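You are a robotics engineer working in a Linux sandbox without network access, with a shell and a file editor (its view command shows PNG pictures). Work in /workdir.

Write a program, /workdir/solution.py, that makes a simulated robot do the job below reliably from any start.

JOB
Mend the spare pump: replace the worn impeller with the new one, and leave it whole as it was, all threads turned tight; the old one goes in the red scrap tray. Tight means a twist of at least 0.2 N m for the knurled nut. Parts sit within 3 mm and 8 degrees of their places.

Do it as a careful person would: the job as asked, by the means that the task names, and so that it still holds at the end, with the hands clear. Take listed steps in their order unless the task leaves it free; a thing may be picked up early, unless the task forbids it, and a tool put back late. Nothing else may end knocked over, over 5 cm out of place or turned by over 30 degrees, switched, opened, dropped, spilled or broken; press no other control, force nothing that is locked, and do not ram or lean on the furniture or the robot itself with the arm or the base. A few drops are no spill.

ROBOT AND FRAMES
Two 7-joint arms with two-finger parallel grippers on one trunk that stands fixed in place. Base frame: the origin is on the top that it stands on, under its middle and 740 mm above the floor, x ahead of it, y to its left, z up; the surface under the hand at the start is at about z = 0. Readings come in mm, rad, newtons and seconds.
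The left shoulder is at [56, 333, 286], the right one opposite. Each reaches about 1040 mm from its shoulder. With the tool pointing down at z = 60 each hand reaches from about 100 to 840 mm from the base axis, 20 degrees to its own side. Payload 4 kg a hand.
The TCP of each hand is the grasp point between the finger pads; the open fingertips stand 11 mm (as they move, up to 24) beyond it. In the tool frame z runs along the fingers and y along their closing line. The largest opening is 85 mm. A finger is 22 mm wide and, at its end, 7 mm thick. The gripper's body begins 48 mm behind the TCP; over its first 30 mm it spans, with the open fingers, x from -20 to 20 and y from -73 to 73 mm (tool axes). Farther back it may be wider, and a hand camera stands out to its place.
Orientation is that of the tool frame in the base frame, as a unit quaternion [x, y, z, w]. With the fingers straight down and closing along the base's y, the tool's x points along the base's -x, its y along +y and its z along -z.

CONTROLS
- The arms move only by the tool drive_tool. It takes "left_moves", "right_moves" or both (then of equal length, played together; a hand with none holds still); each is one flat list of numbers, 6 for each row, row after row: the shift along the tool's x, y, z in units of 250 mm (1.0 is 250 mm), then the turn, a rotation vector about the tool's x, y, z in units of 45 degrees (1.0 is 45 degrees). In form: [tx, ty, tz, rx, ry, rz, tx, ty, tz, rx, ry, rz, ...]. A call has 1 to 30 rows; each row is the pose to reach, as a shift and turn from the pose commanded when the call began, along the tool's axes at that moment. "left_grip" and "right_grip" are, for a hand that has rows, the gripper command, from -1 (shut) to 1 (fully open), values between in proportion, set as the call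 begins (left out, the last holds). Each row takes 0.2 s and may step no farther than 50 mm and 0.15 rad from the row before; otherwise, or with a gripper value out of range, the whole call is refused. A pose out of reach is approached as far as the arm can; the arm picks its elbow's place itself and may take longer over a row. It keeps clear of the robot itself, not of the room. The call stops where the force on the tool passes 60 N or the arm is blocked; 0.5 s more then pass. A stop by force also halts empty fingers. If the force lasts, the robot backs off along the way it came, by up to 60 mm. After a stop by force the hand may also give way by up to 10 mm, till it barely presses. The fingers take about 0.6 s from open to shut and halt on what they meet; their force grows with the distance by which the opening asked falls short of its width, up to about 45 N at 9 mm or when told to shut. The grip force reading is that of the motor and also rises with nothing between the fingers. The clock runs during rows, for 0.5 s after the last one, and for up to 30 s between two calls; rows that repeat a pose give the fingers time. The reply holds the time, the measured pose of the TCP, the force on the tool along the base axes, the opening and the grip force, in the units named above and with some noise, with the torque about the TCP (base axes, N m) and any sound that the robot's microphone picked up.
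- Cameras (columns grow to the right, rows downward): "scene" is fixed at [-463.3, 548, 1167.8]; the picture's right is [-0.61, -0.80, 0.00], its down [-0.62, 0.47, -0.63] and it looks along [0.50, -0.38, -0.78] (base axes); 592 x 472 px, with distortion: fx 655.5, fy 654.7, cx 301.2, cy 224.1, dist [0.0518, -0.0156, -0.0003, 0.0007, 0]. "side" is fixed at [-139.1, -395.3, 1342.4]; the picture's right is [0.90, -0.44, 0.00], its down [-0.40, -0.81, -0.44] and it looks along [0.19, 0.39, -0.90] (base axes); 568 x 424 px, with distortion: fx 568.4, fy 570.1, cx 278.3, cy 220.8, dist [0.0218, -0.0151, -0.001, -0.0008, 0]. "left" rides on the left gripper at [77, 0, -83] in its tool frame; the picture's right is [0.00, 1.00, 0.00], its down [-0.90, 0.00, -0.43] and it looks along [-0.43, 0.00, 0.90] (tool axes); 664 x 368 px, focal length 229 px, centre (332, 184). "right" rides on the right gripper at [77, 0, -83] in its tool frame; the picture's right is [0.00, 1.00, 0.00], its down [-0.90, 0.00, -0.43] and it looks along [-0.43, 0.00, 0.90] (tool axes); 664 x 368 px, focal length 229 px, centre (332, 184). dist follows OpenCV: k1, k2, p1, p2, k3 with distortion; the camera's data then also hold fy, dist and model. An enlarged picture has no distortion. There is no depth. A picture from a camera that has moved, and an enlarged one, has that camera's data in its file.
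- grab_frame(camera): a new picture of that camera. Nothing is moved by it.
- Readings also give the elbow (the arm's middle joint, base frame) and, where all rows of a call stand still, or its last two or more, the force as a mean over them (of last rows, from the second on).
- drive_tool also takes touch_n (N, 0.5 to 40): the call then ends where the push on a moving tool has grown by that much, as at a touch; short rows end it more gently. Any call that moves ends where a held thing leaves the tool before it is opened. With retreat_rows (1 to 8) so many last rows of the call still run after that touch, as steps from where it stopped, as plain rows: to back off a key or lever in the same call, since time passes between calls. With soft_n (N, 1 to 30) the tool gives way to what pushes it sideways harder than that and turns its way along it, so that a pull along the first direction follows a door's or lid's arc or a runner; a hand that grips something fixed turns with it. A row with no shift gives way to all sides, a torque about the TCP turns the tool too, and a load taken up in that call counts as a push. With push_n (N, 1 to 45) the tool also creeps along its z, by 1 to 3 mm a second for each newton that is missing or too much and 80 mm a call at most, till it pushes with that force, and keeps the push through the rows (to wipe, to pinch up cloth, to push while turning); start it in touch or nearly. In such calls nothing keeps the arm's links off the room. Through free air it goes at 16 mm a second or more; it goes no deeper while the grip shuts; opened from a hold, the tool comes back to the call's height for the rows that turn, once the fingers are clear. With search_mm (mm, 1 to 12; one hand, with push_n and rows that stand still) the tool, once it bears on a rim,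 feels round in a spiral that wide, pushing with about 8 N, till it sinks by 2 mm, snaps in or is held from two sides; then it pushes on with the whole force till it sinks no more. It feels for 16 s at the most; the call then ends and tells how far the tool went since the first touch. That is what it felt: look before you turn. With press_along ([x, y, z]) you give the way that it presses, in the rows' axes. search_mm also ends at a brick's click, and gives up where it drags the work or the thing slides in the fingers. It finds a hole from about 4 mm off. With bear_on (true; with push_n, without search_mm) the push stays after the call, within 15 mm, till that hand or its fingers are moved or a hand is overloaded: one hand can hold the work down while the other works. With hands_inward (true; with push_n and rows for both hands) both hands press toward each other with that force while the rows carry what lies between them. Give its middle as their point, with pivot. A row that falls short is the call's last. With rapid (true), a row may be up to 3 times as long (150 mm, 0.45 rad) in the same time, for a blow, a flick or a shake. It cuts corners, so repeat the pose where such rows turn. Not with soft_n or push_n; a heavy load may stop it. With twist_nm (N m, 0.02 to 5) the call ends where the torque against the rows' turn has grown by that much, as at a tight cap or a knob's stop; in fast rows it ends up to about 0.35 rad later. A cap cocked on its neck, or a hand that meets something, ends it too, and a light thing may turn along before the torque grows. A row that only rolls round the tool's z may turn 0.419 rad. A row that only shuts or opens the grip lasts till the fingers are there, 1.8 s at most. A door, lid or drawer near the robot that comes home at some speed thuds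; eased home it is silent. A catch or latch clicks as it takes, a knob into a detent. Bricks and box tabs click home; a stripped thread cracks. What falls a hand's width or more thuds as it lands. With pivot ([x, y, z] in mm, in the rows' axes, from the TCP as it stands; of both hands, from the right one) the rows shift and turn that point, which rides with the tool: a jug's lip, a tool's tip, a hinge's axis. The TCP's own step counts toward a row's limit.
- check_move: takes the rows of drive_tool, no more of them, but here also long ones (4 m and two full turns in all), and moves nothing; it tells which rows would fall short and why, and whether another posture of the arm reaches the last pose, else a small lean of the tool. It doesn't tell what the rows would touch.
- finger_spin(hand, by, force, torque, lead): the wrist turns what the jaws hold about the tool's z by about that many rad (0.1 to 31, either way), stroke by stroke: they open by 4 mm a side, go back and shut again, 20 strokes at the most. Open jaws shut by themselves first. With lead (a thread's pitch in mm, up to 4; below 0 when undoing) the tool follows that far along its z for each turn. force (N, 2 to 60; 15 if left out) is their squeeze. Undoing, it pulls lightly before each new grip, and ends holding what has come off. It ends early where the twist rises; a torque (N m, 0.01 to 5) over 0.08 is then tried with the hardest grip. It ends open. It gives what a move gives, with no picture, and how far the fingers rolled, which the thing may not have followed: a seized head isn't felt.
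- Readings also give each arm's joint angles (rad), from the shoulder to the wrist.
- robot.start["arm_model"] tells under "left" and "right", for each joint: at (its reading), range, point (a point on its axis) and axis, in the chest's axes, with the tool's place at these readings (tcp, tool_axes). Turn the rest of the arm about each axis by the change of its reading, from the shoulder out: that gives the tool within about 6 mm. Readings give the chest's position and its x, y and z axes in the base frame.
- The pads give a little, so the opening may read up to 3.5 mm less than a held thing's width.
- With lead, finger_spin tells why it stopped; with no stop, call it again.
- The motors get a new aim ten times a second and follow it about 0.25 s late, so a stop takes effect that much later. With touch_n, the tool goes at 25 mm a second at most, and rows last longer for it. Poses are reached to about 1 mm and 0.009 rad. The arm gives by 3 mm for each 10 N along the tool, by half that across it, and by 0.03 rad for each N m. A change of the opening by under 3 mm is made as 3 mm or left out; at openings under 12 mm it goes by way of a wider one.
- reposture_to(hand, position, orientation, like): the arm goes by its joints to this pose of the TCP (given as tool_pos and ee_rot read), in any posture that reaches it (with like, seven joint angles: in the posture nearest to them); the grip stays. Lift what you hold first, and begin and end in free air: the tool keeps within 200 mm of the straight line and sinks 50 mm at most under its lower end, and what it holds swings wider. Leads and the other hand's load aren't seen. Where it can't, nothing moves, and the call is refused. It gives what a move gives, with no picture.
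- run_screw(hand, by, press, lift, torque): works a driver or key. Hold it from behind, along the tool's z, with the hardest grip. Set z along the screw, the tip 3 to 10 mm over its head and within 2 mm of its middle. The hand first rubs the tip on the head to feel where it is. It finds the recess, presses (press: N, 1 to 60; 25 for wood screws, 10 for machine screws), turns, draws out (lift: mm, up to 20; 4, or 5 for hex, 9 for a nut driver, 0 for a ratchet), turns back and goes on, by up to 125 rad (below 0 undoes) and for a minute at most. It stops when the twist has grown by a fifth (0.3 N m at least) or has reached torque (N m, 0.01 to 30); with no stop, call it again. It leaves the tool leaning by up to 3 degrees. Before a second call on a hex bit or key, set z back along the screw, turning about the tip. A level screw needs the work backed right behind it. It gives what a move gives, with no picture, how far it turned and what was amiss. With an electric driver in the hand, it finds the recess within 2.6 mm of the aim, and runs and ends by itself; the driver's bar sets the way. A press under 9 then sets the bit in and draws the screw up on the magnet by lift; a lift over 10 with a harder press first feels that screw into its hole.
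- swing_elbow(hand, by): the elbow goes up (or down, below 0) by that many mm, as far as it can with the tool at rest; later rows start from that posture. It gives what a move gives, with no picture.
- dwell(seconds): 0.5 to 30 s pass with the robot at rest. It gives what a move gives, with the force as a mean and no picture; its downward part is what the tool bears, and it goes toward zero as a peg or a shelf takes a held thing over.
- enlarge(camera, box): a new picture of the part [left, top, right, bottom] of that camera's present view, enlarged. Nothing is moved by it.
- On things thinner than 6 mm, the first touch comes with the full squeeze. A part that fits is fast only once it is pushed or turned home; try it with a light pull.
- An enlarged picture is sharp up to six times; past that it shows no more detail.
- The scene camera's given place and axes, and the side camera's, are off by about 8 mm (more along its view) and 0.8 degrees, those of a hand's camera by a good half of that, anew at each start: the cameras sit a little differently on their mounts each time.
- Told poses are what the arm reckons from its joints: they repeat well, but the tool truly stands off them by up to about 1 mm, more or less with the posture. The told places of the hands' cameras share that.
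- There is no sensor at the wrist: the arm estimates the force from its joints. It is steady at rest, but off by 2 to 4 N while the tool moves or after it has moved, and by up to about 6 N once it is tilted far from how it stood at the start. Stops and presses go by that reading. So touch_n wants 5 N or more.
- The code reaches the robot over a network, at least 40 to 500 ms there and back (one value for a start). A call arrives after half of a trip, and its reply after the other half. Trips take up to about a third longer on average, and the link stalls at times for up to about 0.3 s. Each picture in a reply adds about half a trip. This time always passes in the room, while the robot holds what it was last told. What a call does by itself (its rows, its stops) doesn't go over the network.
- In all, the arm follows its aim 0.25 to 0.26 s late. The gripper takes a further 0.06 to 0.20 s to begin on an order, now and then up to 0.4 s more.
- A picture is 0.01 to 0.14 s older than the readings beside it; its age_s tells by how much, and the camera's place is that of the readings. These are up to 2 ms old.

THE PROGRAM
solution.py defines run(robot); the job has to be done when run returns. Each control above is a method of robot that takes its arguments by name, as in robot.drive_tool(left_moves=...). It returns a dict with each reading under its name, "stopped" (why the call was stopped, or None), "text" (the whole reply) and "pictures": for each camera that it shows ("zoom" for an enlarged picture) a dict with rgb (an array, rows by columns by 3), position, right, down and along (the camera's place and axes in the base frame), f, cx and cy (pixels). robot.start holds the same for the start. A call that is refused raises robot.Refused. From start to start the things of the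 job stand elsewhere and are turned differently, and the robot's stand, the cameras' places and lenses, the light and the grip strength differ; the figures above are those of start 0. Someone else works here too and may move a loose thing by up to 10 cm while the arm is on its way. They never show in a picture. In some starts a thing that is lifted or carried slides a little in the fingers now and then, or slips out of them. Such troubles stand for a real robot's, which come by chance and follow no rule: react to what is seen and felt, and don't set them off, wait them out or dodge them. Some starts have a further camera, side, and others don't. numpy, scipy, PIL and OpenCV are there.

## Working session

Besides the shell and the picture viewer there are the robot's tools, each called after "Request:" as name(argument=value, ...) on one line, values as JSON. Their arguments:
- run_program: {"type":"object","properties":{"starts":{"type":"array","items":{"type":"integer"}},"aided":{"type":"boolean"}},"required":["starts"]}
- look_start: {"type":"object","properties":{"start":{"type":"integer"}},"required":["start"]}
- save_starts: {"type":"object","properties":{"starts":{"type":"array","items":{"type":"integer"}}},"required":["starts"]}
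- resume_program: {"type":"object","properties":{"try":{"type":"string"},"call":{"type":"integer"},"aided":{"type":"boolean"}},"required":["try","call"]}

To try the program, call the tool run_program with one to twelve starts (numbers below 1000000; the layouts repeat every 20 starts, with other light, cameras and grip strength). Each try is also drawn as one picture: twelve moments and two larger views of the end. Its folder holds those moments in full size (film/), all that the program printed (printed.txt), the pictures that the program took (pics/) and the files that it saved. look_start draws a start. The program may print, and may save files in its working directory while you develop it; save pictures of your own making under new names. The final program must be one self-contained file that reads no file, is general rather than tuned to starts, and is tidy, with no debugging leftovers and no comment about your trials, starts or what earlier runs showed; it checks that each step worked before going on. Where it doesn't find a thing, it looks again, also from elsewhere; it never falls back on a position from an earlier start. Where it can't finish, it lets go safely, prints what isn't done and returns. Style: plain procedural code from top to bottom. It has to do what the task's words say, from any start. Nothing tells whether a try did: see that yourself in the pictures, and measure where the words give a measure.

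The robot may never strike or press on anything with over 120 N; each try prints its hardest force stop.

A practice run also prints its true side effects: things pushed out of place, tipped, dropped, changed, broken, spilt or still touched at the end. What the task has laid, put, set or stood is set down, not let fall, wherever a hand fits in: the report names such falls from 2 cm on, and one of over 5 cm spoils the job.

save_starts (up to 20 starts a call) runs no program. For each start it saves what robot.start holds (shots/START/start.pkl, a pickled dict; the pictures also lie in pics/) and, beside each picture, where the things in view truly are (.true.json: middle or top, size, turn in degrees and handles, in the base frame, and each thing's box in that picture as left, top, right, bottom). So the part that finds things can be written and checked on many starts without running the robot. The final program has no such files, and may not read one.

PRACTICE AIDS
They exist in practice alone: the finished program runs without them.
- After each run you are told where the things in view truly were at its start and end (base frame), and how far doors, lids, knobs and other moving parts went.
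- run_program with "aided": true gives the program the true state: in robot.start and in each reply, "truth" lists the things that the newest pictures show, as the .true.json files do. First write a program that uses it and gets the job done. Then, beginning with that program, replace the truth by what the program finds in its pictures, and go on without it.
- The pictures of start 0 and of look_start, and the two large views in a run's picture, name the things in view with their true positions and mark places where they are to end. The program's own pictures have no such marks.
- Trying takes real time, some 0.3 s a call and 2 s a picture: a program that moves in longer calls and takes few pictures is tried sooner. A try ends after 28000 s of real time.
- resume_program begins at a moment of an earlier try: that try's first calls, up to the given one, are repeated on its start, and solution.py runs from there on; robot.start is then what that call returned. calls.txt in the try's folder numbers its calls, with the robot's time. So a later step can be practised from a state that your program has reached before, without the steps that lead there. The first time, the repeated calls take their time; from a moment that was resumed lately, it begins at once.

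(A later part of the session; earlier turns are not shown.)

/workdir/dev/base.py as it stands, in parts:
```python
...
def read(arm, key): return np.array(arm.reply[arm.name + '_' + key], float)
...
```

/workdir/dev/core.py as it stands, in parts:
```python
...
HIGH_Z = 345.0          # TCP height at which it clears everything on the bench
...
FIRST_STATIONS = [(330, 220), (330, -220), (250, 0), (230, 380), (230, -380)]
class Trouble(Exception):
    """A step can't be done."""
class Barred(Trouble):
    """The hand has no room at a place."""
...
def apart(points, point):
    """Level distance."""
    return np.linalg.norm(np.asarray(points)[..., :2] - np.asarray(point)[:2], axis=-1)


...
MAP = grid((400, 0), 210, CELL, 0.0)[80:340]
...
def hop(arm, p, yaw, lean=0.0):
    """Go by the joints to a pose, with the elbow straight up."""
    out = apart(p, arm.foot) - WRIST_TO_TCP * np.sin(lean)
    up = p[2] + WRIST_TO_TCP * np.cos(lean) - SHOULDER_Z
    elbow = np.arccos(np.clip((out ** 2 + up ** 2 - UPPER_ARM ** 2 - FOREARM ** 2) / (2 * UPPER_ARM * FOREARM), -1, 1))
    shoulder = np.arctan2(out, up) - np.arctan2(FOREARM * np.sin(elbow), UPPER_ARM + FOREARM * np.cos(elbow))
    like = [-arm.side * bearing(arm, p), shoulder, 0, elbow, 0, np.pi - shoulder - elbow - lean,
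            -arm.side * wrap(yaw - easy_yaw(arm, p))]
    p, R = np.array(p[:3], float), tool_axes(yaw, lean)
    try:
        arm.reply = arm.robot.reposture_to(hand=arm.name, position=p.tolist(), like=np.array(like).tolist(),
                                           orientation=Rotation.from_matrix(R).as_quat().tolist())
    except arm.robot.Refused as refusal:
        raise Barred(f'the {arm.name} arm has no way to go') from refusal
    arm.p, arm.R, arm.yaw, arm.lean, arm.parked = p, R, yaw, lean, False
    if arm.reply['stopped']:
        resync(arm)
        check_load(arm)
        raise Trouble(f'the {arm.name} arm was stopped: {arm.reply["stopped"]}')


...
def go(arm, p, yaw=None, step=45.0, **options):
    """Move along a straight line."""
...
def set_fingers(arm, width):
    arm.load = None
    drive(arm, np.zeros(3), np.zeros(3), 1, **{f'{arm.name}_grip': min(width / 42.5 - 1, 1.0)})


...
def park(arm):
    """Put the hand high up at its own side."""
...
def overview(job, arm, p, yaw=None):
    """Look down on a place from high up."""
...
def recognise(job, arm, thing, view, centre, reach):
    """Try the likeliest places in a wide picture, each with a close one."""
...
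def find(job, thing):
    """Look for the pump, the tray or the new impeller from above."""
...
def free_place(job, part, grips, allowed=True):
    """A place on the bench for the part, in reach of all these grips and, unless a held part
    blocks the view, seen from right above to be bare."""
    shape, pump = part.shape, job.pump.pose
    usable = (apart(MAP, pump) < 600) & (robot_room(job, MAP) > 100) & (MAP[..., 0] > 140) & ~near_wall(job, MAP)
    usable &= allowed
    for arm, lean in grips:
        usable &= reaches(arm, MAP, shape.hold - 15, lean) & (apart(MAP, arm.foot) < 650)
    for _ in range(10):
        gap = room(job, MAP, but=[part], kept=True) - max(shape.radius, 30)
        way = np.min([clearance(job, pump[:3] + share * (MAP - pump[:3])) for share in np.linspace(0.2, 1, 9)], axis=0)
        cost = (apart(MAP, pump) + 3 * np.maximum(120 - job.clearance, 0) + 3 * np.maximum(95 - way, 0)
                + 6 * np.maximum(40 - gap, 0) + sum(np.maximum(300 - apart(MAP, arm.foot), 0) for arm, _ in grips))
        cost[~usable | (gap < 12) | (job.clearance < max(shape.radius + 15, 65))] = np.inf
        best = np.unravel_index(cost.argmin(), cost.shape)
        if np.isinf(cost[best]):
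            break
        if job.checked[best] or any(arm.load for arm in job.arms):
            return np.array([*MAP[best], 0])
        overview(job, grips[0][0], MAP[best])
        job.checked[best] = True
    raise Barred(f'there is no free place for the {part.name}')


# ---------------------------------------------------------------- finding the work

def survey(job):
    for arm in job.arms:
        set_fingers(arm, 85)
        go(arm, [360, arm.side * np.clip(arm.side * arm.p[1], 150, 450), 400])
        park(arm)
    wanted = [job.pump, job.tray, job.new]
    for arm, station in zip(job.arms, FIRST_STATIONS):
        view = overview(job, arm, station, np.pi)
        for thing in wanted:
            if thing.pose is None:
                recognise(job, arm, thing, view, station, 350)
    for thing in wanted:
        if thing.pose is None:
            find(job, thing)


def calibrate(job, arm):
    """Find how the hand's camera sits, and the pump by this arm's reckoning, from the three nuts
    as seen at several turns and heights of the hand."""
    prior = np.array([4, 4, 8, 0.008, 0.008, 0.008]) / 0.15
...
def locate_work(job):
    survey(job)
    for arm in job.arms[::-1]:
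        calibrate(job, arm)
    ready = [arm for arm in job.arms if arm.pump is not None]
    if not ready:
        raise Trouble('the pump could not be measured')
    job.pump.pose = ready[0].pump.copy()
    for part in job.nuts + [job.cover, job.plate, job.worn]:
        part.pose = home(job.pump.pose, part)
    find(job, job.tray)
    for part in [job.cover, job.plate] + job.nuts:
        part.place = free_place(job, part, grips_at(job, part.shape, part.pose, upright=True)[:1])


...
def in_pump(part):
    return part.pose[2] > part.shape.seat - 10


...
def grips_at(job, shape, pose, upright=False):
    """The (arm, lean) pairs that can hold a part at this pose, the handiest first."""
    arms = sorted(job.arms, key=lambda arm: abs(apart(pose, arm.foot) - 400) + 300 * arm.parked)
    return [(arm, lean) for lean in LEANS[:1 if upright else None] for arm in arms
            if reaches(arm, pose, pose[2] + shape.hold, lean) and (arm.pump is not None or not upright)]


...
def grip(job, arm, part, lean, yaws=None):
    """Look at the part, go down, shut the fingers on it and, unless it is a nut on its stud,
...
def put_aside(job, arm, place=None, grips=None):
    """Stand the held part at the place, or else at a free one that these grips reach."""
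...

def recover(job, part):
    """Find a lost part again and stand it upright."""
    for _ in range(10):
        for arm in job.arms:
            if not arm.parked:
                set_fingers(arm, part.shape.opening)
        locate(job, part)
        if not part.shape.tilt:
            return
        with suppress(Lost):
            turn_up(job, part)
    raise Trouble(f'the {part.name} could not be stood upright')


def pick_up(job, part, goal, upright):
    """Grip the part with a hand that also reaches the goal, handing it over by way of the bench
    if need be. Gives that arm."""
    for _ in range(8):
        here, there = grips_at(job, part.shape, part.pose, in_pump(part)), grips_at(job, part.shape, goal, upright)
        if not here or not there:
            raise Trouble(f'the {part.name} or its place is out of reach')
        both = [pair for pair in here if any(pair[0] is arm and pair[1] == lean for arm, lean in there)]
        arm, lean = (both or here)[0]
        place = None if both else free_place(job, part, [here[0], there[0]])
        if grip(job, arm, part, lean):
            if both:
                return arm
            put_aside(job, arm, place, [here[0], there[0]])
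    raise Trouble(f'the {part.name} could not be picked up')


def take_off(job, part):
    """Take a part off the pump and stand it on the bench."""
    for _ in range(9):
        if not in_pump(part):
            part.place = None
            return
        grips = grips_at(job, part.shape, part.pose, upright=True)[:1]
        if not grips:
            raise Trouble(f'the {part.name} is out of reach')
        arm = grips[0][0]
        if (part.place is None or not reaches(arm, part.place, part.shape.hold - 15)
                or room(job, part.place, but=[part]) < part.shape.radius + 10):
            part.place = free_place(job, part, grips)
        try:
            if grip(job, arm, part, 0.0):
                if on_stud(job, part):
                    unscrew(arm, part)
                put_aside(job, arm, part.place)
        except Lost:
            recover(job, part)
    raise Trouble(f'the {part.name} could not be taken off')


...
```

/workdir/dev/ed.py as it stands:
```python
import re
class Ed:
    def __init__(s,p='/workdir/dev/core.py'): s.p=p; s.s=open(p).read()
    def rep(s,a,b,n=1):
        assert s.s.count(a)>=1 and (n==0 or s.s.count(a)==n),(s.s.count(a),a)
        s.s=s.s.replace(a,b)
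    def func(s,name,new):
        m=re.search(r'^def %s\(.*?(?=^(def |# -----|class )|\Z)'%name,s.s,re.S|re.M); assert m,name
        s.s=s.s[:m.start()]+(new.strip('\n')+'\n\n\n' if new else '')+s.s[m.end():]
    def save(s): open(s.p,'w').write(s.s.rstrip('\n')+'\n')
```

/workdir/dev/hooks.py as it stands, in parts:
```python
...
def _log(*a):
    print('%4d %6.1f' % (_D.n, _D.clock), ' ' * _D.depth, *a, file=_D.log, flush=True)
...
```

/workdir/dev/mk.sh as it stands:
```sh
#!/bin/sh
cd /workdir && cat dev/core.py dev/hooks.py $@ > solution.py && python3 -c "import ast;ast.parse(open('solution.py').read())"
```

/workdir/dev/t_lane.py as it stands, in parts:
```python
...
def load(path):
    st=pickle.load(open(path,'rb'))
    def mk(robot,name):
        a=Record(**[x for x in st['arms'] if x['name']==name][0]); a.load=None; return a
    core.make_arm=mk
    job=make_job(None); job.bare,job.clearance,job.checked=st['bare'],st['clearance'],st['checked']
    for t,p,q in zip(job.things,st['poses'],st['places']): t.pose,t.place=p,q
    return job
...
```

Request:
run_program(starts=[312,313,314,315,316,317,318,319,320,321,322,323])

```text
start 312: the program ran to its end; ended at 1406 s after 729 calls; force stops 0; side effects: none; picture: runs/047_start312/film.png
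truly, at the start (base frame, mm): new impeller middle [292.0, 443.0, 13.0], turned 56.0 degrees; wear plate middle [210.0, 250.0, 53.0], turned -90.0 degrees; pump cover middle [200.0, 250.0, 66.0], turned -90.0 degrees; knurled nut middle [237.0, 203.0, 63.0], turned -90.0 degrees; knurled nut middle [237.0, 297.0, 63.0], turned -90.0 degrees; knurled nut middle [156.0, 250.0, 63.0], turned -90.0 degrees; worn impeller middle [210.0, 250.0, 45.0], turned -90.0 degrees; red scrap tray top [190.0, -20.0, 4.0], turned -90.0 degrees; leaflet middle [521.0, 168.0, 133.0], turned -93.0 degrees; scrap tray middle [190.0, -20.0, 15.0], turned -90.0 degrees; parts box middle [560.0, 690.0, 58.0], turned -85.0 degrees; thread tape middle [570.0, -230.0, 8.0], turned -90.0 degrees
truly, at the end (base frame, mm): new impeller middle [210.0, 250.0, 45.0], turned -89.0 degrees; wear plate middle [210.0, 250.0, 53.0], turned -90.0 degrees; pump cover middle [201.0, 250.0, 66.0], turned -90.0 degrees; knurled nut middle [237.0, 203.0, 63.0], turned 7.0 degrees; knurled nut middle [237.0, 297.0, 63.0], turned 2.0 degrees; knurled nut middle [156.0, 250.0, 63.0], turned -50.0 degrees; worn impeller middle [190.0, -18.0, 17.0], turned -98.0 degrees; red scrap tray top [190.0, -20.0, 4.0], turned -90.0 degrees
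The pump is mended.

start 313: the program ran to its end; ended at 1568 s after 753 calls; force stops 0; side effects: none; picture: runs/047_start313/film.png
truly, at the start (base frame, mm): new impeller middle [357.0, 330.0, 13.0], turned 176.0 degrees; wear plate middle [210.0, 50.0, 53.0], turned -90.0 degrees; pump cover middle [200.0, 50.0, 66.0], turned -90.0 degrees; knurled nut middle [237.0, 3.0, 63.0], turned -90.0 degrees; knurled nut middle [237.0, 97.0, 63.0], turned -90.0 degrees; knurled nut middle [156.0, 50.0, 63.0], turned -90.0 degrees; worn impeller middle [210.0, 50.0, 45.0], turned -90.0 degrees; red scrap tray top [190.0, -220.0, 4.0], turned -90.0 degrees; leaflet middle [502.0, 42.0, 133.0], turned -98.0 degrees; parts box middle [560.0, 490.0, 58.0], turned -85.0 degrees; scrap tray middle [190.0, -220.0, 15.0], turned -90.0 degrees
truly, at the end (base frame, mm): new impeller middle [211.0, 49.0, 45.0], turned 90.0 degrees; wear plate middle [210.0, 50.0, 53.0], turned -90.0 degrees; pump cover middle [200.0, 49.0, 66.0], turned -90.0 degrees; knurled nut middle [237.0, 3.0, 63.0], turned -2.0 degrees; knurled nut middle [237.0, 97.0, 63.0], turned 18.0 degrees; knurled nut middle [156.0, 50.0, 63.0], turned 157.0 degrees; worn impeller middle [192.0, -222.0, 17.0], turned -105.0 degrees; red scrap tray top [190.0, -220.0, 4.0], turned -90.0 degrees
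The pump is mended.

start 314: the program ran to its end; ended at 1457 s after 713 calls; force stops 0; side effects: none; picture: runs/047_start314/film.png
truly, at the start (base frame, mm): new impeller middle [266.0, 219.0, 13.0], turned -166.0 degrees; wear plate middle [210.0, 50.0, 53.0], turned -90.0 degrees; pump cover middle [200.0, 50.0, 66.0], turned -90.0 degrees; knurled nut middle [237.0, 3.0, 63.0], turned -90.0 degrees; knurled nut middle [237.0, 97.0, 63.0], turned -90.0 degrees; knurled nut middle [156.0, 50.0, 63.0], turned -90.0 degrees; worn impeller middle [210.0, 50.0, 45.0], turned -90.0 degrees; red scrap tray top [190.0, -220.0, 4.0], turned -90.0 degrees; leaflet middle [500.0, -39.0, 133.0], turned -99.0 degrees; parts box middle [560.0, 490.0, 58.0], turned -85.0 degrees; scrap tray middle [190.0, -220.0, 15.0], turned -90.0 degrees
truly, at the end (base frame, mm): new impeller middle [210.0, 50.0, 45.0], turned 180.0 degrees; wear plate middle [210.0, 49.0, 53.0], turned -90.0 degrees; pump cover middle [200.0, 49.0, 66.0], turned -90.0 degrees; knurled nut middle [237.0, 3.0, 63.0], turned -2.0 degrees; knurled nut middle [237.0, 97.0, 63.0], turned 3.0 degrees; knurled nut middle [156.0, 50.0, 63.0], turned -1.0 degrees; worn impeller middle [190.0, -222.0, 17.0], turned -105.0 degrees; red scrap tray top [190.0, -220.0, 4.0], turned -90.0 degrees
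The pump is mended.

start 315: the program ran to its end; ended at 1135 s after 641 calls; force stops 0; side effects: none; picture: runs/047_start315/film.png
truly, at the start (base frame, mm): new impeller middle [330.0, 382.0, 13.0], turned 144.0 degrees; wear plate middle [210.0, 50.0, 53.0], turned -90.0 degrees; pump cover middle [200.0, 50.0, 66.0], turned -90.0 degrees; knurled nut middle [237.0, 3.0, 63.0], turned -90.0 degrees; knurled nut middle [237.0, 97.0, 63.0], turned -90.0 degrees; knurled nut middle [156.0, 50.0, 63.0], turned -90.0 degrees; worn impeller middle [210.0, 50.0, 45.0], turned -90.0 degrees; red scrap tray top [190.0, -220.0, 4.0], turned -90.0 degrees; parts box middle [560.0, 490.0, 58.0], turned -85.0 degrees; leaflet middle [533.0, 21.0, 133.0], turned -95.0 degrees
truly, at the end (base frame, mm): new impeller middle [210.0, 50.0, 45.0], turned 90.0 degrees; wear plate middle [210.0, 50.0, 53.0], turned -90.0 degrees; pump cover middle [200.0, 49.0, 66.0], turned -90.0 degrees; knurled nut middle [237.0, 3.0, 63.0], turned -5.0 degrees; knurled nut middle [237.0, 97.0, 63.0], turned 15.0 degrees; knurled nut middle [156.0, 50.0, 63.0], turned 0.0 degrees; worn impeller middle [190.0, -223.0, 17.0], turned -106.0 degrees; red scrap tray top [190.0, -220.0, 4.0], turned -90.0 degrees
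The pump is mended.

start 316: the program ran to its end; ended at 1329 s after 674 calls; force stops 0; side effects: none; picture: runs/047_start316/film.png
truly, at the start (base frame, mm): new impeller middle [291.0, 234.0, 13.0], turned 106.0 degrees; wear plate middle [210.0, 50.0, 53.0], turned -90.0 degrees; pump cover middle [200.0, 50.0, 66.0], turned -90.0 degrees; knurled nut middle [237.0, 3.0, 63.0], turned -90.0 degrees; knurled nut middle [237.0, 97.0, 63.0], turned -90.0 degrees; knurled nut middle [156.0, 50.0, 63.0], turned -90.0 degrees; worn impeller middle [210.0, 50.0, 45.0], turned -90.0 degrees; red scrap tray top [190.0, -220.0, 4.0], turned -90.0 degrees; leaflet middle [489.0, 32.0, 133.0], turned -88.0 degrees; scrap tray middle [190.0, -220.0, 15.0], turned -90.0 degrees; parts box middle [560.0, 490.0, 58.0], turned -85.0 degrees
truly, at the end (base frame, mm): new impeller middle [210.0, 50.0, 45.0], turned 90.0 degrees; wear plate middle [210.0, 50.0, 53.0], turned -90.0 degrees; pump cover middle [200.0, 49.0, 66.0], turned -90.0 degrees; knurled nut middle [237.0, 3.0, 63.0], turned -2.0 degrees; knurled nut middle [237.0, 97.0, 63.0], turned 5.0 degrees; knurled nut middle [156.0, 50.0, 63.0], turned 1.0 degrees; worn impeller middle [192.0, -222.0, 17.0], turned -105.0 degrees; red scrap tray top [190.0, -220.0, 4.0], turned -90.0 degrees
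The pump is mended.

start 317: the program ran to its end; ended at 1214 s after 673 calls; force stops 0; side effects: none; picture: runs/047_start317/film.png
truly, at the start (base frame, mm): new impeller middle [268.0, 204.0, 13.0], turned 56.0 degrees; wear plate middle [210.0, 50.0, 53.0], turned -90.0 degrees; pump cover middle [200.0, 50.0, 66.0], turned -90.0 degrees; knurled nut middle [237.0, 3.0, 63.0], turned -90.0 degrees; knurled nut middle [237.0, 97.0, 63.0], turned -90.0 degrees; knurled nut middle [156.0, 50.0, 63.0], turned -90.0 degrees; worn impeller middle [210.0, 50.0, 45.0], turned -90.0 degrees; red scrap tray top [190.0, -220.0, 4.0], turned -90.0 degrees; parts box middle [560.0, 490.0, 58.0], turned -85.0 degrees; leaflet middle [495.0, -21.0, 133.0], turned -93.0 degrees; scrap tray middle [190.0, -220.0, 15.0], turned -90.0 degrees; thread tape middle [570.0, -430.0, 8.0], turned -90.0 degrees
truly, at the end (base frame, mm): new impeller middle [210.0, 50.0, 45.0], turned 90.0 degrees; wear plate middle [210.0, 50.0, 53.0], turned -90.0 degrees; pump cover middle [200.0, 50.0, 66.0], turned -90.0 degrees; knurled nut middle [237.0, 3.0, 63.0], turned -4.0 degrees; knurled nut middle [237.0, 97.0, 63.0], turned -36.0 degrees; knurled nut middle [156.0, 50.0, 63.0], turned -1.0 degrees; worn impeller middle [191.0, -223.0, 17.0], turned -105.0 degrees; red scrap tray top [190.0, -220.0, 4.0], turned -90.0 degrees
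The pump is mended.

start 318: the program ran to its end; ended at 34 s after 10 calls; force stops 0; side effects: none; picture: runs/047_start318/film.png
truly, at the start (base frame, mm): new impeller middle [75.0, 158.0, 13.0], turned -65.0 degrees; wear plate middle [210.0, 50.0, 53.0], turned -90.0 degrees; pump cover middle [200.0, 50.0, 66.0], turned -90.0 degrees; knurled nut middle [237.0, 3.0, 63.0], turned -90.0 degrees; knurled nut middle [237.0, 97.0, 63.0], turned -90.0 degrees; knurled nut middle [156.0, 50.0, 63.0], turned -90.0 degrees; worn impeller middle [210.0, 50.0, 45.0], turned -90.0 degrees; red scrap tray top [190.0, -220.0, 4.0], turned -90.0 degrees; leaflet middle [537.0, 182.0, 133.0], turned -89.0 degrees; parts box middle [560.0, 490.0, 58.0], turned -85.0 degrees; scrap tray middle [190.0, -220.0, 15.0], turned -90.0 degrees; thread tape middle [570.0, -430.0, 8.0], turned -90.0 degrees
truly, at the end (base frame, mm): new impeller middle [75.0, 158.0, 13.0], turned -65.0 degrees; wear plate middle [210.0, 50.0, 53.0], turned -90.0 degrees; pump cover middle [200.0, 50.0, 66.0], turned -90.0 degrees; knurled nut middle [237.0, 3.0, 63.0], turned -90.0 degrees; knurled nut middle [237.0, 97.0, 63.0], turned -90.0 degrees; knurled nut middle [156.0, 50.0, 63.0], turned -90.0 degrees; worn impeller middle [210.0, 50.0, 45.0], turned -90.0 degrees; red scrap tray top [190.0, -220.0, 4.0], turned -90.0 degrees
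Stopped: the left arm has no way to go
Not done: open the pump; scrap the worn impeller; put in the new impeller; put back the wear plate and the cover; tighten the nuts

start 319: the program ran to its end; ended at 1658 s after 766 calls; force stops 0; side effects: none; picture: runs/047_start319/film.png
truly, at the start (base frame, mm): new impeller middle [248.0, 205.0, 13.0], turned 180.0 degrees; wear plate middle [210.0, 50.0, 53.0], turned -90.0 degrees; pump cover middle [200.0, 50.0, 66.0], turned -90.0 degrees; knurled nut middle [237.0, 3.0, 63.0], turned -90.0 degrees; knurled nut middle [237.0, 97.0, 63.0], turned -90.0 degrees; knurled nut middle [156.0, 50.0, 63.0], turned -90.0 degrees; worn impeller middle [210.0, 50.0, 45.0], turned -90.0 degrees; red scrap tray top [190.0, -220.0, 4.0], turned -90.0 degrees; leaflet middle [493.0, 66.0, 133.0], turned -79.0 degrees; scrap tray middle [190.0, -220.0, 15.0], turned -90.0 degrees; parts box middle [560.0, 490.0, 58.0], turned -85.0 degrees
truly, at the end (base frame, mm): new impeller middle [210.0, 50.0, 45.0], turned -180.0 degrees; wear plate middle [209.0, 50.0, 53.0], turned -90.0 degrees; pump cover middle [200.0, 50.0, 66.0], turned -90.0 degrees; knurled nut middle [237.0, 3.0, 63.0], turned -15.0 degrees; knurled nut middle [237.0, 97.0, 63.0], turned 74.0 degrees; knurled nut middle [156.0, 50.0, 63.0], turned 1.0 degrees; worn impeller middle [190.0, -227.0, 17.0], turned -100.0 degrees; red scrap tray top [190.0, -220.0, 4.0], turned -90.0 degrees
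The pump is mended.

start 320: the program ran to its end; ended at 1510 s after 684 calls; force stops 0; side effects: none; picture: runs/047_start320/film.png
truly, at the start (base frame, mm): new impeller middle [48.0, 183.0, 13.0], turned 33.0 degrees; wear plate middle [210.0, 50.0, 53.0], turned -90.0 degrees; pump cover middle [200.0, 50.0, 66.0], turned -90.0 degrees; knurled nut middle [237.0, 3.0, 63.0], turned -90.0 degrees; knurled nut middle [237.0, 97.0, 63.0], turned -90.0 degrees; knurled nut middle [156.0, 50.0, 63.0], turned -90.0 degrees; red scrap tray top [190.0, -220.0, 4.0], turned -90.0 degrees; leaflet middle [499.0, 138.0, 133.0], turned -86.0 degrees; parts box middle [560.0, 490.0, 58.0], turned -85.0 degrees; scrap tray middle [190.0, -220.0, 15.0], turned -90.0 degrees; thread tape middle [570.0, -430.0, 8.0], turned -90.0 degrees
truly, at the end (base frame, mm): new impeller middle [210.0, 51.0, 45.0], turned 0.0 degrees; wear plate middle [210.0, 51.0, 53.0], turned -90.0 degrees; pump cover middle [201.0, 50.0, 66.0], turned -90.0 degrees; knurled nut middle [237.0, 3.0, 63.0], turned 8.0 degrees; knurled nut middle [237.0, 97.0, 63.0], turned 5.0 degrees; knurled nut middle [156.0, 50.0, 63.0], turned 2.0 degrees; worn impeller middle [191.0, -221.0, 17.0], turned -105.0 degrees; red scrap tray top [190.0, -220.0, 4.0], turned -90.0 degrees
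The pump is mended.

start 321: the program ran to its end; ended at 1530 s after 770 calls; force stops 0; side effects: none; picture: runs/047_start321/film.png
truly, at the start (base frame, mm): new impeller middle [51.0, 122.0, 13.0], turned -166.0 degrees; pump cover middle [150.0, 200.0, 66.0], turned -90.0 degrees; knurled nut middle [187.0, 153.0, 63.0], turned -90.0 degrees; knurled nut middle [187.0, 247.0, 63.0], turned -90.0 degrees; knurled nut middle [106.0, 200.0, 63.0], turned -90.0 degrees; red scrap tray top [140.0, -70.0, 4.0], turned -90.0 degrees; leaflet middle [462.0, 185.0, 133.0], turned -81.0 degrees; parts box middle [510.0, 640.0, 58.0], turned -85.0 degrees; scrap tray middle [140.0, -70.0, 15.0], turned -90.0 degrees
truly, at the end (base frame, mm): new impeller middle [160.0, 200.0, 45.0], turned 179.0 degrees; pump cover middle [150.0, 200.0, 66.0], turned -90.0 degrees; knurled nut middle [187.0, 153.0, 63.0], turned 1.0 degrees; knurled nut middle [187.0, 247.0, 63.0], turned -50.0 degrees; knurled nut middle [106.0, 200.0, 63.0], turned -47.0 degrees; worn impeller middle [142.0, -69.0, 17.0], turned -96.0 degrees; red scrap tray top [140.0, -70.0, 4.0], turned -90.0 degrees
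The pump is mended.

start 322: the program ran to its end; ended at 2072 s after 915 calls; force stops 0; side effects: none; picture: runs/047_start322/film.png
truly, at the start (base frame, mm): new impeller middle [205.0, 99.0, 13.0], turned -63.0 degrees; wear plate middle [260.0, -200.0, 53.0], turned -90.0 degrees; pump cover middle [250.0, -200.0, 66.0], turned -90.0 degrees; knurled nut middle [287.0, -247.0, 63.0], turned -90.0 degrees; knurled nut middle [287.0, -153.0, 63.0], turned -90.0 degrees; knurled nut middle [206.0, -200.0, 63.0], turned -90.0 degrees; worn impeller middle [260.0, -200.0, 45.0], turned -90.0 degrees; red scrap tray top [240.0, -470.0, 4.0], turned -90.0 degrees; thread tape middle [620.0, -680.0, 8.0], turned -90.0 degrees; scrap tray middle [240.0, -470.0, 15.0], turned -90.0 degrees; leaflet middle [568.0, -263.0, 133.0], turned -100.0 degrees
truly, at the end (base frame, mm): new impeller middle [260.0, -200.0, 45.0], turned -90.0 degrees; wear plate middle [260.0, -200.0, 53.0], turned -90.0 degrees; pump cover middle [251.0, -200.0, 66.0], turned -90.0 degrees; knurled nut middle [287.0, -247.0, 63.0], turned -145.0 degrees; knurled nut middle [287.0, -153.0, 63.0], turned 115.0 degrees; knurled nut middle [206.0, -200.0, 63.0], turned -6.0 degrees; worn impeller middle [241.0, -469.0, 17.0], turned -112.0 degrees; red scrap tray top [240.0, -470.0, 4.0], turned -90.0 degrees
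The pump is mended.

start 323: the program ran to its end; ended at 1260 s after 663 calls; force stops 0; side effects: none; picture: runs/047_start323/film.png
truly, at the start (base frame, mm): new impeller middle [142.0, 188.0, 13.0], turned 124.0 degrees; wear plate middle [210.0, 50.0, 53.0], turned -90.0 degrees; pump cover middle [200.0, 50.0, 66.0], turned -90.0 degrees; knurled nut middle [237.0, 3.0, 63.0], turned -90.0 degrees; knurled nut middle [237.0, 97.0, 63.0], turned -90.0 degrees; knurled nut middle [156.0, 50.0, 63.0], turned -90.0 degrees; worn impeller middle [210.0, 50.0, 45.0], turned -90.0 degrees; red scrap tray top [190.0, -220.0, 4.0], turned -90.0 degrees; leaflet middle [520.0, -39.0, 133.0], turned -90.0 degrees; parts box middle [560.0, 490.0, 58.0], turned -85.0 degrees; scrap tray middle [190.0, -220.0, 15.0], turned -90.0 degrees
truly, at the end (base frame, mm): new impeller middle [210.0, 50.0, 45.0], turned -180.0 degrees; wear plate middle [209.0, 50.0, 53.0], turned -90.0 degrees; pump cover middle [201.0, 50.0, 66.0], turned -90.0 degrees; knurled nut middle [237.0, 3.0, 63.0], turned 6.0 degrees; knurled nut middle [237.0, 97.0, 63.0], turned -26.0 degrees; knurled nut middle [156.0, 50.0, 63.0], turned 3.0 degrees; worn impeller middle [191.0, -221.0, 17.0], turned -104.0 degrees; red scrap tray top [190.0, -220.0, 4.0], turned -90.0 degrees
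The pump is mended.
```

```bash
cd /workdir; cat runs/047_start318/calls.txt; cat > dev/x_survey2.py <<'E'
def mend(job, to_do):
    for a in job.arms: _log('start', a.name, a.p, a.yaw, job.robot.start[a.name + '_joint angles'], job.robot.start[a.name + '_elbow'])
    survey(job)
E
dev/mk.sh dev/x_survey2.py
```

```text
1 1.0 s drive_tool
2 2.9 s drive_tool
3 4.3 s drive_tool
4 13.1 s reposture_to
5 16.5 s reposture_to
6 17.6 s drive_tool
7 20.2 s reposture_to
8 28.9 s reposture_to
9 33.6 s reposture_to
```

Request:
run_program(starts=[318], aided=true)

```text
start 318: the program ran to its end; ended at 34 s after 10 calls; force stops 0; side effects: none; picture: runs/048_start318/film.png
truly, at the start (base frame, mm): new impeller middle [75.0, 158.0, 13.0], turned -65.0 degrees; wear plate middle [210.0, 50.0, 53.0], turned -90.0 degrees; pump cover middle [200.0, 50.0, 66.0], turned -90.0 degrees; knurled nut middle [237.0, 3.0, 63.0], turned -90.0 degrees; knurled nut middle [237.0, 97.0, 63.0], turned -90.0 degrees; knurled nut middle [156.0, 50.0, 63.0], turned -90.0 degrees; worn impeller middle [210.0, 50.0, 45.0], turned -90.0 degrees; red scrap tray top [190.0, -220.0, 4.0], turned -90.0 degrees; leaflet middle [537.0, 182.0, 133.0], turned -89.0 degrees; parts box middle [560.0, 490.0, 58.0], turned -85.0 degrees; scrap tray middle [190.0, -220.0, 15.0], turned -90.0 degrees; thread tape middle [570.0, -430.0, 8.0], turned -90.0 degrees
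truly, at the end (base frame, mm): new impeller middle [75.0, 158.0, 13.0], turned -65.0 degrees; wear plate middle [210.0, 50.0, 53.0], turned -90.0 degrees; pump cover middle [200.0, 50.0, 66.0], turned -90.0 degrees; knurled nut middle [237.0, 3.0, 63.0], turned -90.0 degrees; knurled nut middle [237.0, 97.0, 63.0], turned -90.0 degrees; knurled nut middle [156.0, 50.0, 63.0], turned -90.0 degrees; worn impeller middle [210.0, 50.0, 45.0], turned -90.0 degrees; red scrap tray top [190.0, -220.0, 4.0], turned -90.0 degrees
Stopped: the left arm has no way to go
Not done: open the pump; scrap the worn impeller; put in the new impeller; put back the wear plate and the cover; tighten the nuts
calls 9 clock 33.6
```

```bash
cd /workdir; cut -c1-220 runs/048_start318/log.txt | head -30
```

```text
   0    0.0  start left [488.0 357.3 282.8] 0.0 [0.735, 0.517, 1.26, 1.592, -0.499, 1.4, -2.566] [225.0, 193.8, 648.9]
   0    0.0  start right [ 438.3 -137.4  301.8] 0.0 [0.002, 0.363, -0.665, 1.513, 0.227, 1.344, 2.456] [206.0, -335.9, 680.9]
   1    1.0  . l drive [0.0 0.0 0.0 0.0] {'left_grip': 1.0} -> [487.8 357.5 282.8] y-0.0 F [ 0.3  0.0 -0.1] T-0.02 w85.1 j1.3/-2.6  
   2    2.9  . l drive [ 128.0    0.0 -117.2    0.0]  -> [359.6 357.6 399.6] y-0.0 F [ 0.6 -0.4 -1.7] T-0.01 w85.1 j2.0/-2.7  
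   2    2.9  REFUSED reposture_to it found no way there; nothing moved {'hand': 'left', 'position': [269.13585827978955, 349.0313631034609, 470.0]}
   3    4.3  . l drive [0.0 0.0 0.0 0.0] {'left_grip': 1.0} -> [359.6 357.7 399.6] y-0.0 F [ 0.4  0.2 -1.3] T0.00 w85.1 j2.0/-2.7  
   4   13.1  . l repos   -> [269.5 349.1 469.8] y-174.7 F [0.4 1.1 0.0] T0.05 w85.1 j0.0/-0.0  
   5   16.5  . l repos   -> [164.6 511.7 470.0] y-120.3 F [ 1.0 -0.4 -0.5] T-0.04 w85.1 j0.0/-0.0  
   6   17.6  . r drive [0.0 0.0 0.0 0.0] {'right_grip': 1.0} -> [ 438.3 -137.3  301.8] y-0.0 F [-0.5 -0.2  0.6] T-0.03 w85.1 j-0.7/2.5  
   7   20.2  . r repos   -> [ 438.3 -137.3  344.9] y-0.0 F [ 0.9 -0.7  0.6] T-0.25 w85.1 j-0.0/2.7  
   8   28.9  . r repos   -> [ 246.9 -234.7  469.8] y-152.9 F [ 0.7  1.1 -0.8] T-0.19 w85.1 j-0.0/0.0  
   9   33.6  . r repos   -> [ 164.6 -512.0  470.0] y120.1 F [ 0.6 -1.1  0.0] T-0.09 w85.1 j0.0/-0.0  
```

View /workdir/runs/047_start318/film.png

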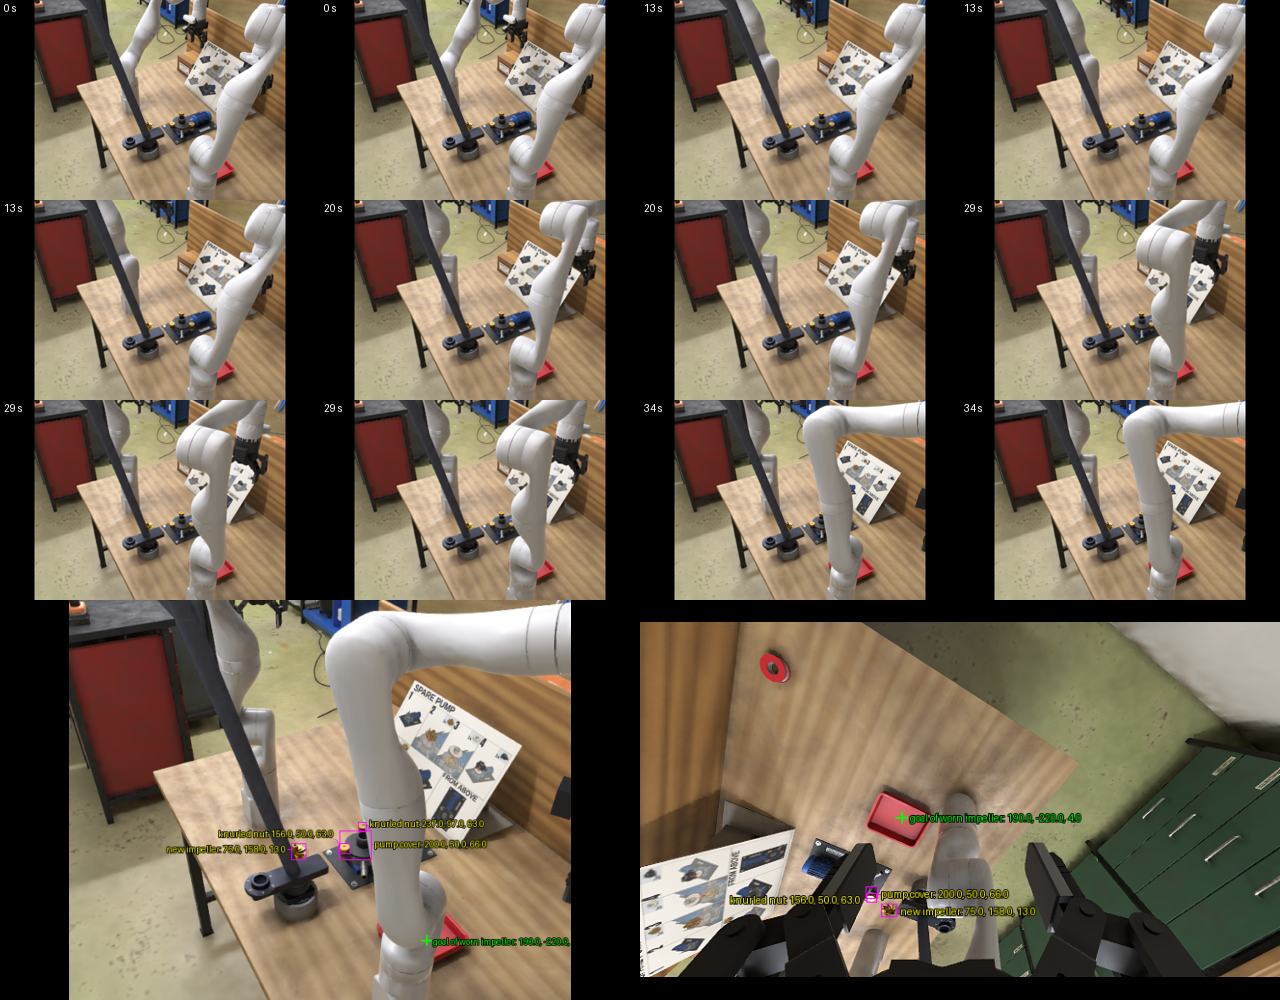

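```bash
cd /workdir; python - <<'E'
import glob,pickle,numpy as np,re
np.set_printoptions(precision=2,suppress=True,linewidth=200)
for d in sorted(glob.glob('shots/*/start.pkl'),key=lambda s:int(s.split('/')[1])):
    s=pickle.load(open(d,'rb'))
    print(d.split('/')[1],np.round(s['left_tool_pos']),np.array(s['left_joint angles'])[[0,2,6]],np.round(s['right_tool_pos']),np.array(s['right_joint angles'])[[0,2,6]])
E
for f in runs/0[234]*/log.txt; do awk -v f=$f '$1<9 && /REFUSED/{print f, $1}' $f; done | head; head -8 runs/046_start178/log.txt | cut -c1-150
```

```text
0 [436. 326. 366.] [-0.92 -1.66  2.46] [455. -66. 291.] [ 0.41 -0.29  2.45]
1 [425. 612. 334.] [-0.37  0.44 -2.34] [373.  48. 334.] [0.9  0.04 2.28]
2 [456. -59. 374.] [0.81 0.1  2.4 ] [ 460. -588.  316.] [-0.21  0.58 -2.37]
3 [477. 261. 318.] [-0.41 -0.85  2.7 ] [ 448. -104.  293.] [ 0.16 -0.54  2.43]
4 [526. 298. 266.] [-0.5  -0.96  2.66] [ 429. -167.  365.] [-0.18 -0.84  2.5 ]
5 [424. 496. 313.] [ 0.02  0.58 -2.57] [376.  14. 371.] [0.86 0.06 2.33]
6 [500. 379. 336.] [ 0.55  1.03 -2.68] [369. -73. 358.] [ 0.49 -0.26  2.39]
7 [397. 484. 373.] [-0.04  0.46 -2.64] [375.  32. 361.] [0.87 0.03 2.3 ]
8 [456. -56. 375.] [0.79 0.06 2.39] [ 413. -629.  317.] [-0.49  0.32 -2.33]
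9 [456.  52. 374.] [ 0.44 -0.3   2.44] [ 418. -467.  265.] [ 0.44  1.08 -2.42]
10 [483. 401. 303.] [ 0.63  1.24 -2.5 ] [366. -84. 373.] [ 0.42 -0.32  2.4 ]
11 [429. 618. 270.] [-0.4   0.41 -2.32] [371.  62. 340.] [0.91 0.02 2.25]
12 [413. 471. 280.] [ 0.22  0.76 -2.56] [372.  57. 244.] [ 0.87 -0.03  2.24]
13 [459. 291. 308.] [-0.69 -1.18  2.62] [457. -56. 276.] [ 0.45 -0.24  2.45]
14 [453. 300. 309.] [-0.8  -1.56  2.37] [449. -97. 306.] [ 0.19 -0.52  2.42]
15 [498. 403. 316.] [ 0.53  1.09 -2.58] [451. -89. 315.] [ 0.28 -0.41  2.45]
16 [455. 296. 270.] [-0.75 -1.31  2.49] [ 359. -113.  370.] [ 0.25 -0.45  2.44]
17 [382. 257. 351.] [2.13 1.33 2.31] [364. -92. 343.] [ 0.39 -0.34  2.41]
18 [383. 256. 351.] [2.12 1.34 2.32] [ 433. -154.  285.] [-0.05 -0.67  2.49]
19 [472. 270. 279.] [-0.28 -0.57  2.81] [452. -82. 331.] [ 0.37 -0.29  2.49]
runs/044_start160/log.txt 2
runs/044_start160/log.txt 8
runs/044_start160/log.txt 8
runs/044_start160/log.txt 8
runs/045_start160/log.txt 2
runs/048_start318/log.txt 2
   0    0.0  > locate_work 
   1    0.9   . l drive [0.0 0.0 0.0 0.0] {'left_grip': 1.0} -> [376.7 264.8 356.3] y-0.0 F [ 0.3 -0.4  0.5] T0.02 w85.1 j-0.2/2.9  
   2    2.0   . l drive [ 16.5   0.0 -43.7   0.0]  -> [360.3 264.7 400.3] y-0.0 F [ 1.4  3.3 -1.2] T0.01 w85.1 j-0.2/2.9  
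   3   11.3   . l repos   -> [265.6 285.8 469.9] y167.6 F [-0.3  1.0  0.2] T0.00 w85.1 j-0.0/0.0  
   4   15.2   . l repos   -> [165.4 512.1 469.8] y-120.0 F [ 0.9 -0.4  0.1] T0.03 w85.1 j0.0/-0.0  
   5   16.1   . r drive [0.0 0.0 0.0 0.0] {'right_grip': 1.0} -> [ 434.5 -149.7  349.9] y-0.0 F [0.0 0.1 0.1] T0.01 w85.1 j-0.7/2.5  
   6   17.2   . r drive [ 74.5  -0.3 -50.1   0.0]  -> [ 359.9 -150.3  400.1] y0.0 F [-0.4 -1.6  1.4] T-0.07 w85.1 j-0.7/2.5  
   7   25.3   . r repos   -> [ 240.5 -222.3  470.0] y-149.0 F [ 0.3  1.9 -0.5] T-0.09 w85.1 j-0.0/0.0  
```

```bash
cd /workdir; cat > dev/x_318.py <<'E'
def mend(job, to_do):
    arm = job.arms[0]
    set_fingers(arm, 85)
    go(arm, [360, arm.side * np.clip(arm.side * arm.p[1], 150, 450), 400])
    for k in range(4):
        try:
            park(arm); _log('ok', k); return
        except Barred:
            if k == 2:
                r = job.robot.swing_elbow(hand=arm.name, by=150); _log(r['left_elbow'], r['left_joint angles'])
E
dev/mk.sh dev/x_318.py
```

```text
(no output)
```

Request:
run_program(starts=[318], aided=true)

```text
start 318: the program ran to its end; ended at 33 s after 9 calls; force stops 0; side effects: none; picture: runs/049_start318/film.png
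truly, at the start (base frame, mm): new impeller middle [75.0, 158.0, 13.0], turned -65.0 degrees; wear plate middle [210.0, 50.0, 53.0], turned -90.0 degrees; pump cover middle [200.0, 50.0, 66.0], turned -90.0 degrees; knurled nut middle [237.0, 3.0, 63.0], turned -90.0 degrees; knurled nut middle [237.0, 97.0, 63.0], turned -90.0 degrees; knurled nut middle [156.0, 50.0, 63.0], turned -90.0 degrees; worn impeller middle [210.0, 50.0, 45.0], turned -90.0 degrees; red scrap tray top [190.0, -220.0, 4.0], turned -90.0 degrees; leaflet middle [537.0, 182.0, 133.0], turned -89.0 degrees; parts box middle [560.0, 490.0, 58.0], turned -85.0 degrees; scrap tray middle [190.0, -220.0, 15.0], turned -90.0 degrees; thread tape middle [570.0, -430.0, 8.0], turned -90.0 degrees
truly, at the end (base frame, mm): new impeller middle [75.0, 158.0, 13.0], turned -65.0 degrees; wear plate middle [210.0, 50.0, 53.0], turned -90.0 degrees; pump cover middle [200.0, 50.0, 66.0], turned -90.0 degrees; knurled nut middle [237.0, 3.0, 63.0], turned -90.0 degrees; knurled nut middle [237.0, 97.0, 63.0], turned -90.0 degrees; knurled nut middle [156.0, 50.0, 63.0], turned -90.0 degrees; worn impeller middle [210.0, 50.0, 45.0], turned -90.0 degrees; red scrap tray top [190.0, -220.0, 4.0], turned -90.0 degrees
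Not done: open the pump; scrap the worn impeller; put in the new impeller; put back the wear plate and the cover; tighten the nuts
calls 8 clock 32.5
```

```bash
cd /workdir; cut -c1-200 runs/049_start318/log.txt | head -12
```

```text
   1    0.9  . l drive [0.0 0.0 0.0 0.0] {'left_grip': 1.0} -> [487.8 357.5 282.8] y-0.0 F [ 0.2  0.1 -0.2] T-0.04 w85.1 j1.3/-2.6  
   2    2.9  . l drive [ 128.0    0.0 -117.2    0.0]  -> [359.6 357.3 399.2] y-0.0 F [ 0.5  0.2 -1.4] T-0.02 w85.1 j2.0/-2.7  
   2    2.9  REFUSED reposture_to it found no way there; nothing moved {'hand': 'left', 'position': [269.13585827978955, 349.0313631034609, 470.0]}
   3   12.0  . l repos   -> [269.2 348.6 470.4] y-174.7 F [-0.3 -0.2 -1.4] T-0.01 w85.1 j0.0/-0.0  
   4   15.3  . l repos   -> [164.8 512.3 469.7] y-120.0 F [ 2.0 -0.3 -0.1] T-0.02 w85.1 j0.0/-0.0  
   4   15.3  ok 1
   5   16.4  . r drive [0.0 0.0 0.0 0.0] {'right_grip': 1.0} -> [ 438.3 -137.3  301.8] y-0.0 F [-0.4 -0.3  0.4] T-0.03 w85.1 j-0.7/2.5  
   6   19.1  . r repos   -> [ 437.9 -137.6  345.1] y0.0 F [-0.5  0.7  0.2] T-0.31 w85.1 j-0.0/2.7  
   7   27.7  . r repos   -> [ 247.0 -234.8  469.8] y-152.8 F [ 1.0  0.4 -0.3] T-0.11 w85.1 j-0.0/0.0  
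   8   32.5  . r repos   -> [ 165.1 -512.2  470.1] y120.1 F [1.2 0.3 0.0] T-0.13 w85.1 j0.0/-0.0  
```

```bash
cd /workdir/dev; python - <<'E'
from ed import Ed
e=Ed()
e.rep("""    try:
        arm.reply = arm.robot.reposture_to(hand=arm.name, position=p.tolist(), like=np.array(like).tolist(),
                                           orientation=Rotation.from_matrix(R).as_quat().tolist())
    except arm.robot.Refused as refusal:
        raise Barred(f'the {arm.name} arm has no way to go') from refusal
""","""    for _ in range(4 if min(p[2], arm.p[2]) > HIGH_Z - 5 else 1):
        with suppress(arm.robot.Refused):
            arm.reply = arm.robot.reposture_to(hand=arm.name, position=p.tolist(), like=np.array(like).tolist(),
                                               orientation=Rotation.from_matrix(R).as_quat().tolist())
            break
    else:
        raise Barred(f'the {arm.name} arm has no way to go')
""",1)
e.rep('''    """Go by the joints to a pose, with the elbow straight up."""
''','''    """Go by the joints to a pose, with the elbow straight up. High up, where a roundabout way
    does no harm, a refused move is asked for again."""
''',1)
e.func('survey','''def survey(job):
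    """Park both arms, then find the pump, the tray and the new impeller."""
    for arm in job.arms * 2:
        if not arm.parked:
            set_fingers(arm, 85)
            go(arm, [360, arm.side * np.clip(arm.side * arm.p[1], 150, 450), 400])
            with suppress(Barred):
                park(arm)
    wanted = [job.pump, job.tray, job.new]
    for arm, station in zip(job.arms, FIRST_STATIONS):
        with suppress(Barred):
            view = overview(job, arm, station, np.pi)
            for thing in wanted:
                if thing.pose is None:
                    recognise(job, arm, thing, view, station, 350)
    for thing in wanted:
        if thing.pose is None:
            find(job, thing)
''')
e.rep("""    for arm in job.arms[::-1]:
        calibrate(job, arm)
""","""    for arm in job.arms[::-1]:
        with suppress(Barred):
            calibrate(job, arm)
""",1)
e.rep("""        overview(job, grips[0][0], MAP[best])
        job.checked[best] = True
""","""        try:
            overview(job, grips[0][0], MAP[best])
            job.checked[best] = True
        except Barred:
            usable &= apart(MAP, MAP[best]) > 40
""",1)
e.func('pick_up','''def pick_up(job, part, goal, upright):
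    """Grip the part with a hand that also reaches the goal, handing it over by way of the bench
    if need be. Gives that arm."""
    barred = []
    for _ in range(10):
        here = [(arm, lean) for arm, lean in grips_at(job, part.shape, part.pose, in_pump(part))
                if (arm.name, lean) not in barred]
        there = grips_at(job, part.shape, goal, upright)
        if not here or not there:
            raise Trouble(f'the {part.name} or its place is out of reach')
        both = [pair for pair in here if any(pair[0] is arm and pair[1] == lean for arm, lean in there)]
        arm, lean = (both or here)[0]
        place = None if both else free_place(job, part, [here[0], there[0]])
        try:
            grip(job, arm, part, lean)
        except Barred:
            barred.append((arm.name, lean))
        if arm.load and both:
            return arm
        if arm.load:
            put_aside(job, arm, place, [here[0], there[0]])
            barred = []
    raise Trouble(f'the {part.name} could not be picked up')
''')
e.save()
E
cd ..; awk 'length>120{print NR": "length}' dev/core.py; dev/mk.sh; python -c "import solution"; rm -f log.txt
```

```text
(no output)
```

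```bash
cd /workdir/dev; python - <<'E'
import re
s=open('core.py').read()
print(s.count('except Lost:\n            recover(job, '))
s=re.sub(r'except Lost:\n            recover\(job, (\w+)\)', r'except Lost as lost:\n            recover(job, \1, lost)', s)
s=s.replace('''def recover(job, part):
    """Find a lost part again and stand it upright."""
''','''def recover(job, part, reason):
    """Find a lost part again and stand it upright."""
    print(f'Searching, since {reason}.')
''')
open('core.py','w').write(s)
E
grep -n "recover(" core.py; cd ..; cp dev/core.py dev/core_v12.py; cp dev/core.py solution.py; python -c "import solution"
```

```text
4
1165:def recover(job, part, reason):
1224:            recover(job, part, lost)
1253:            recover(job, part, lost)
1299:            recover(job, part, lost)
1375:            recover(job, nut, lost)
```

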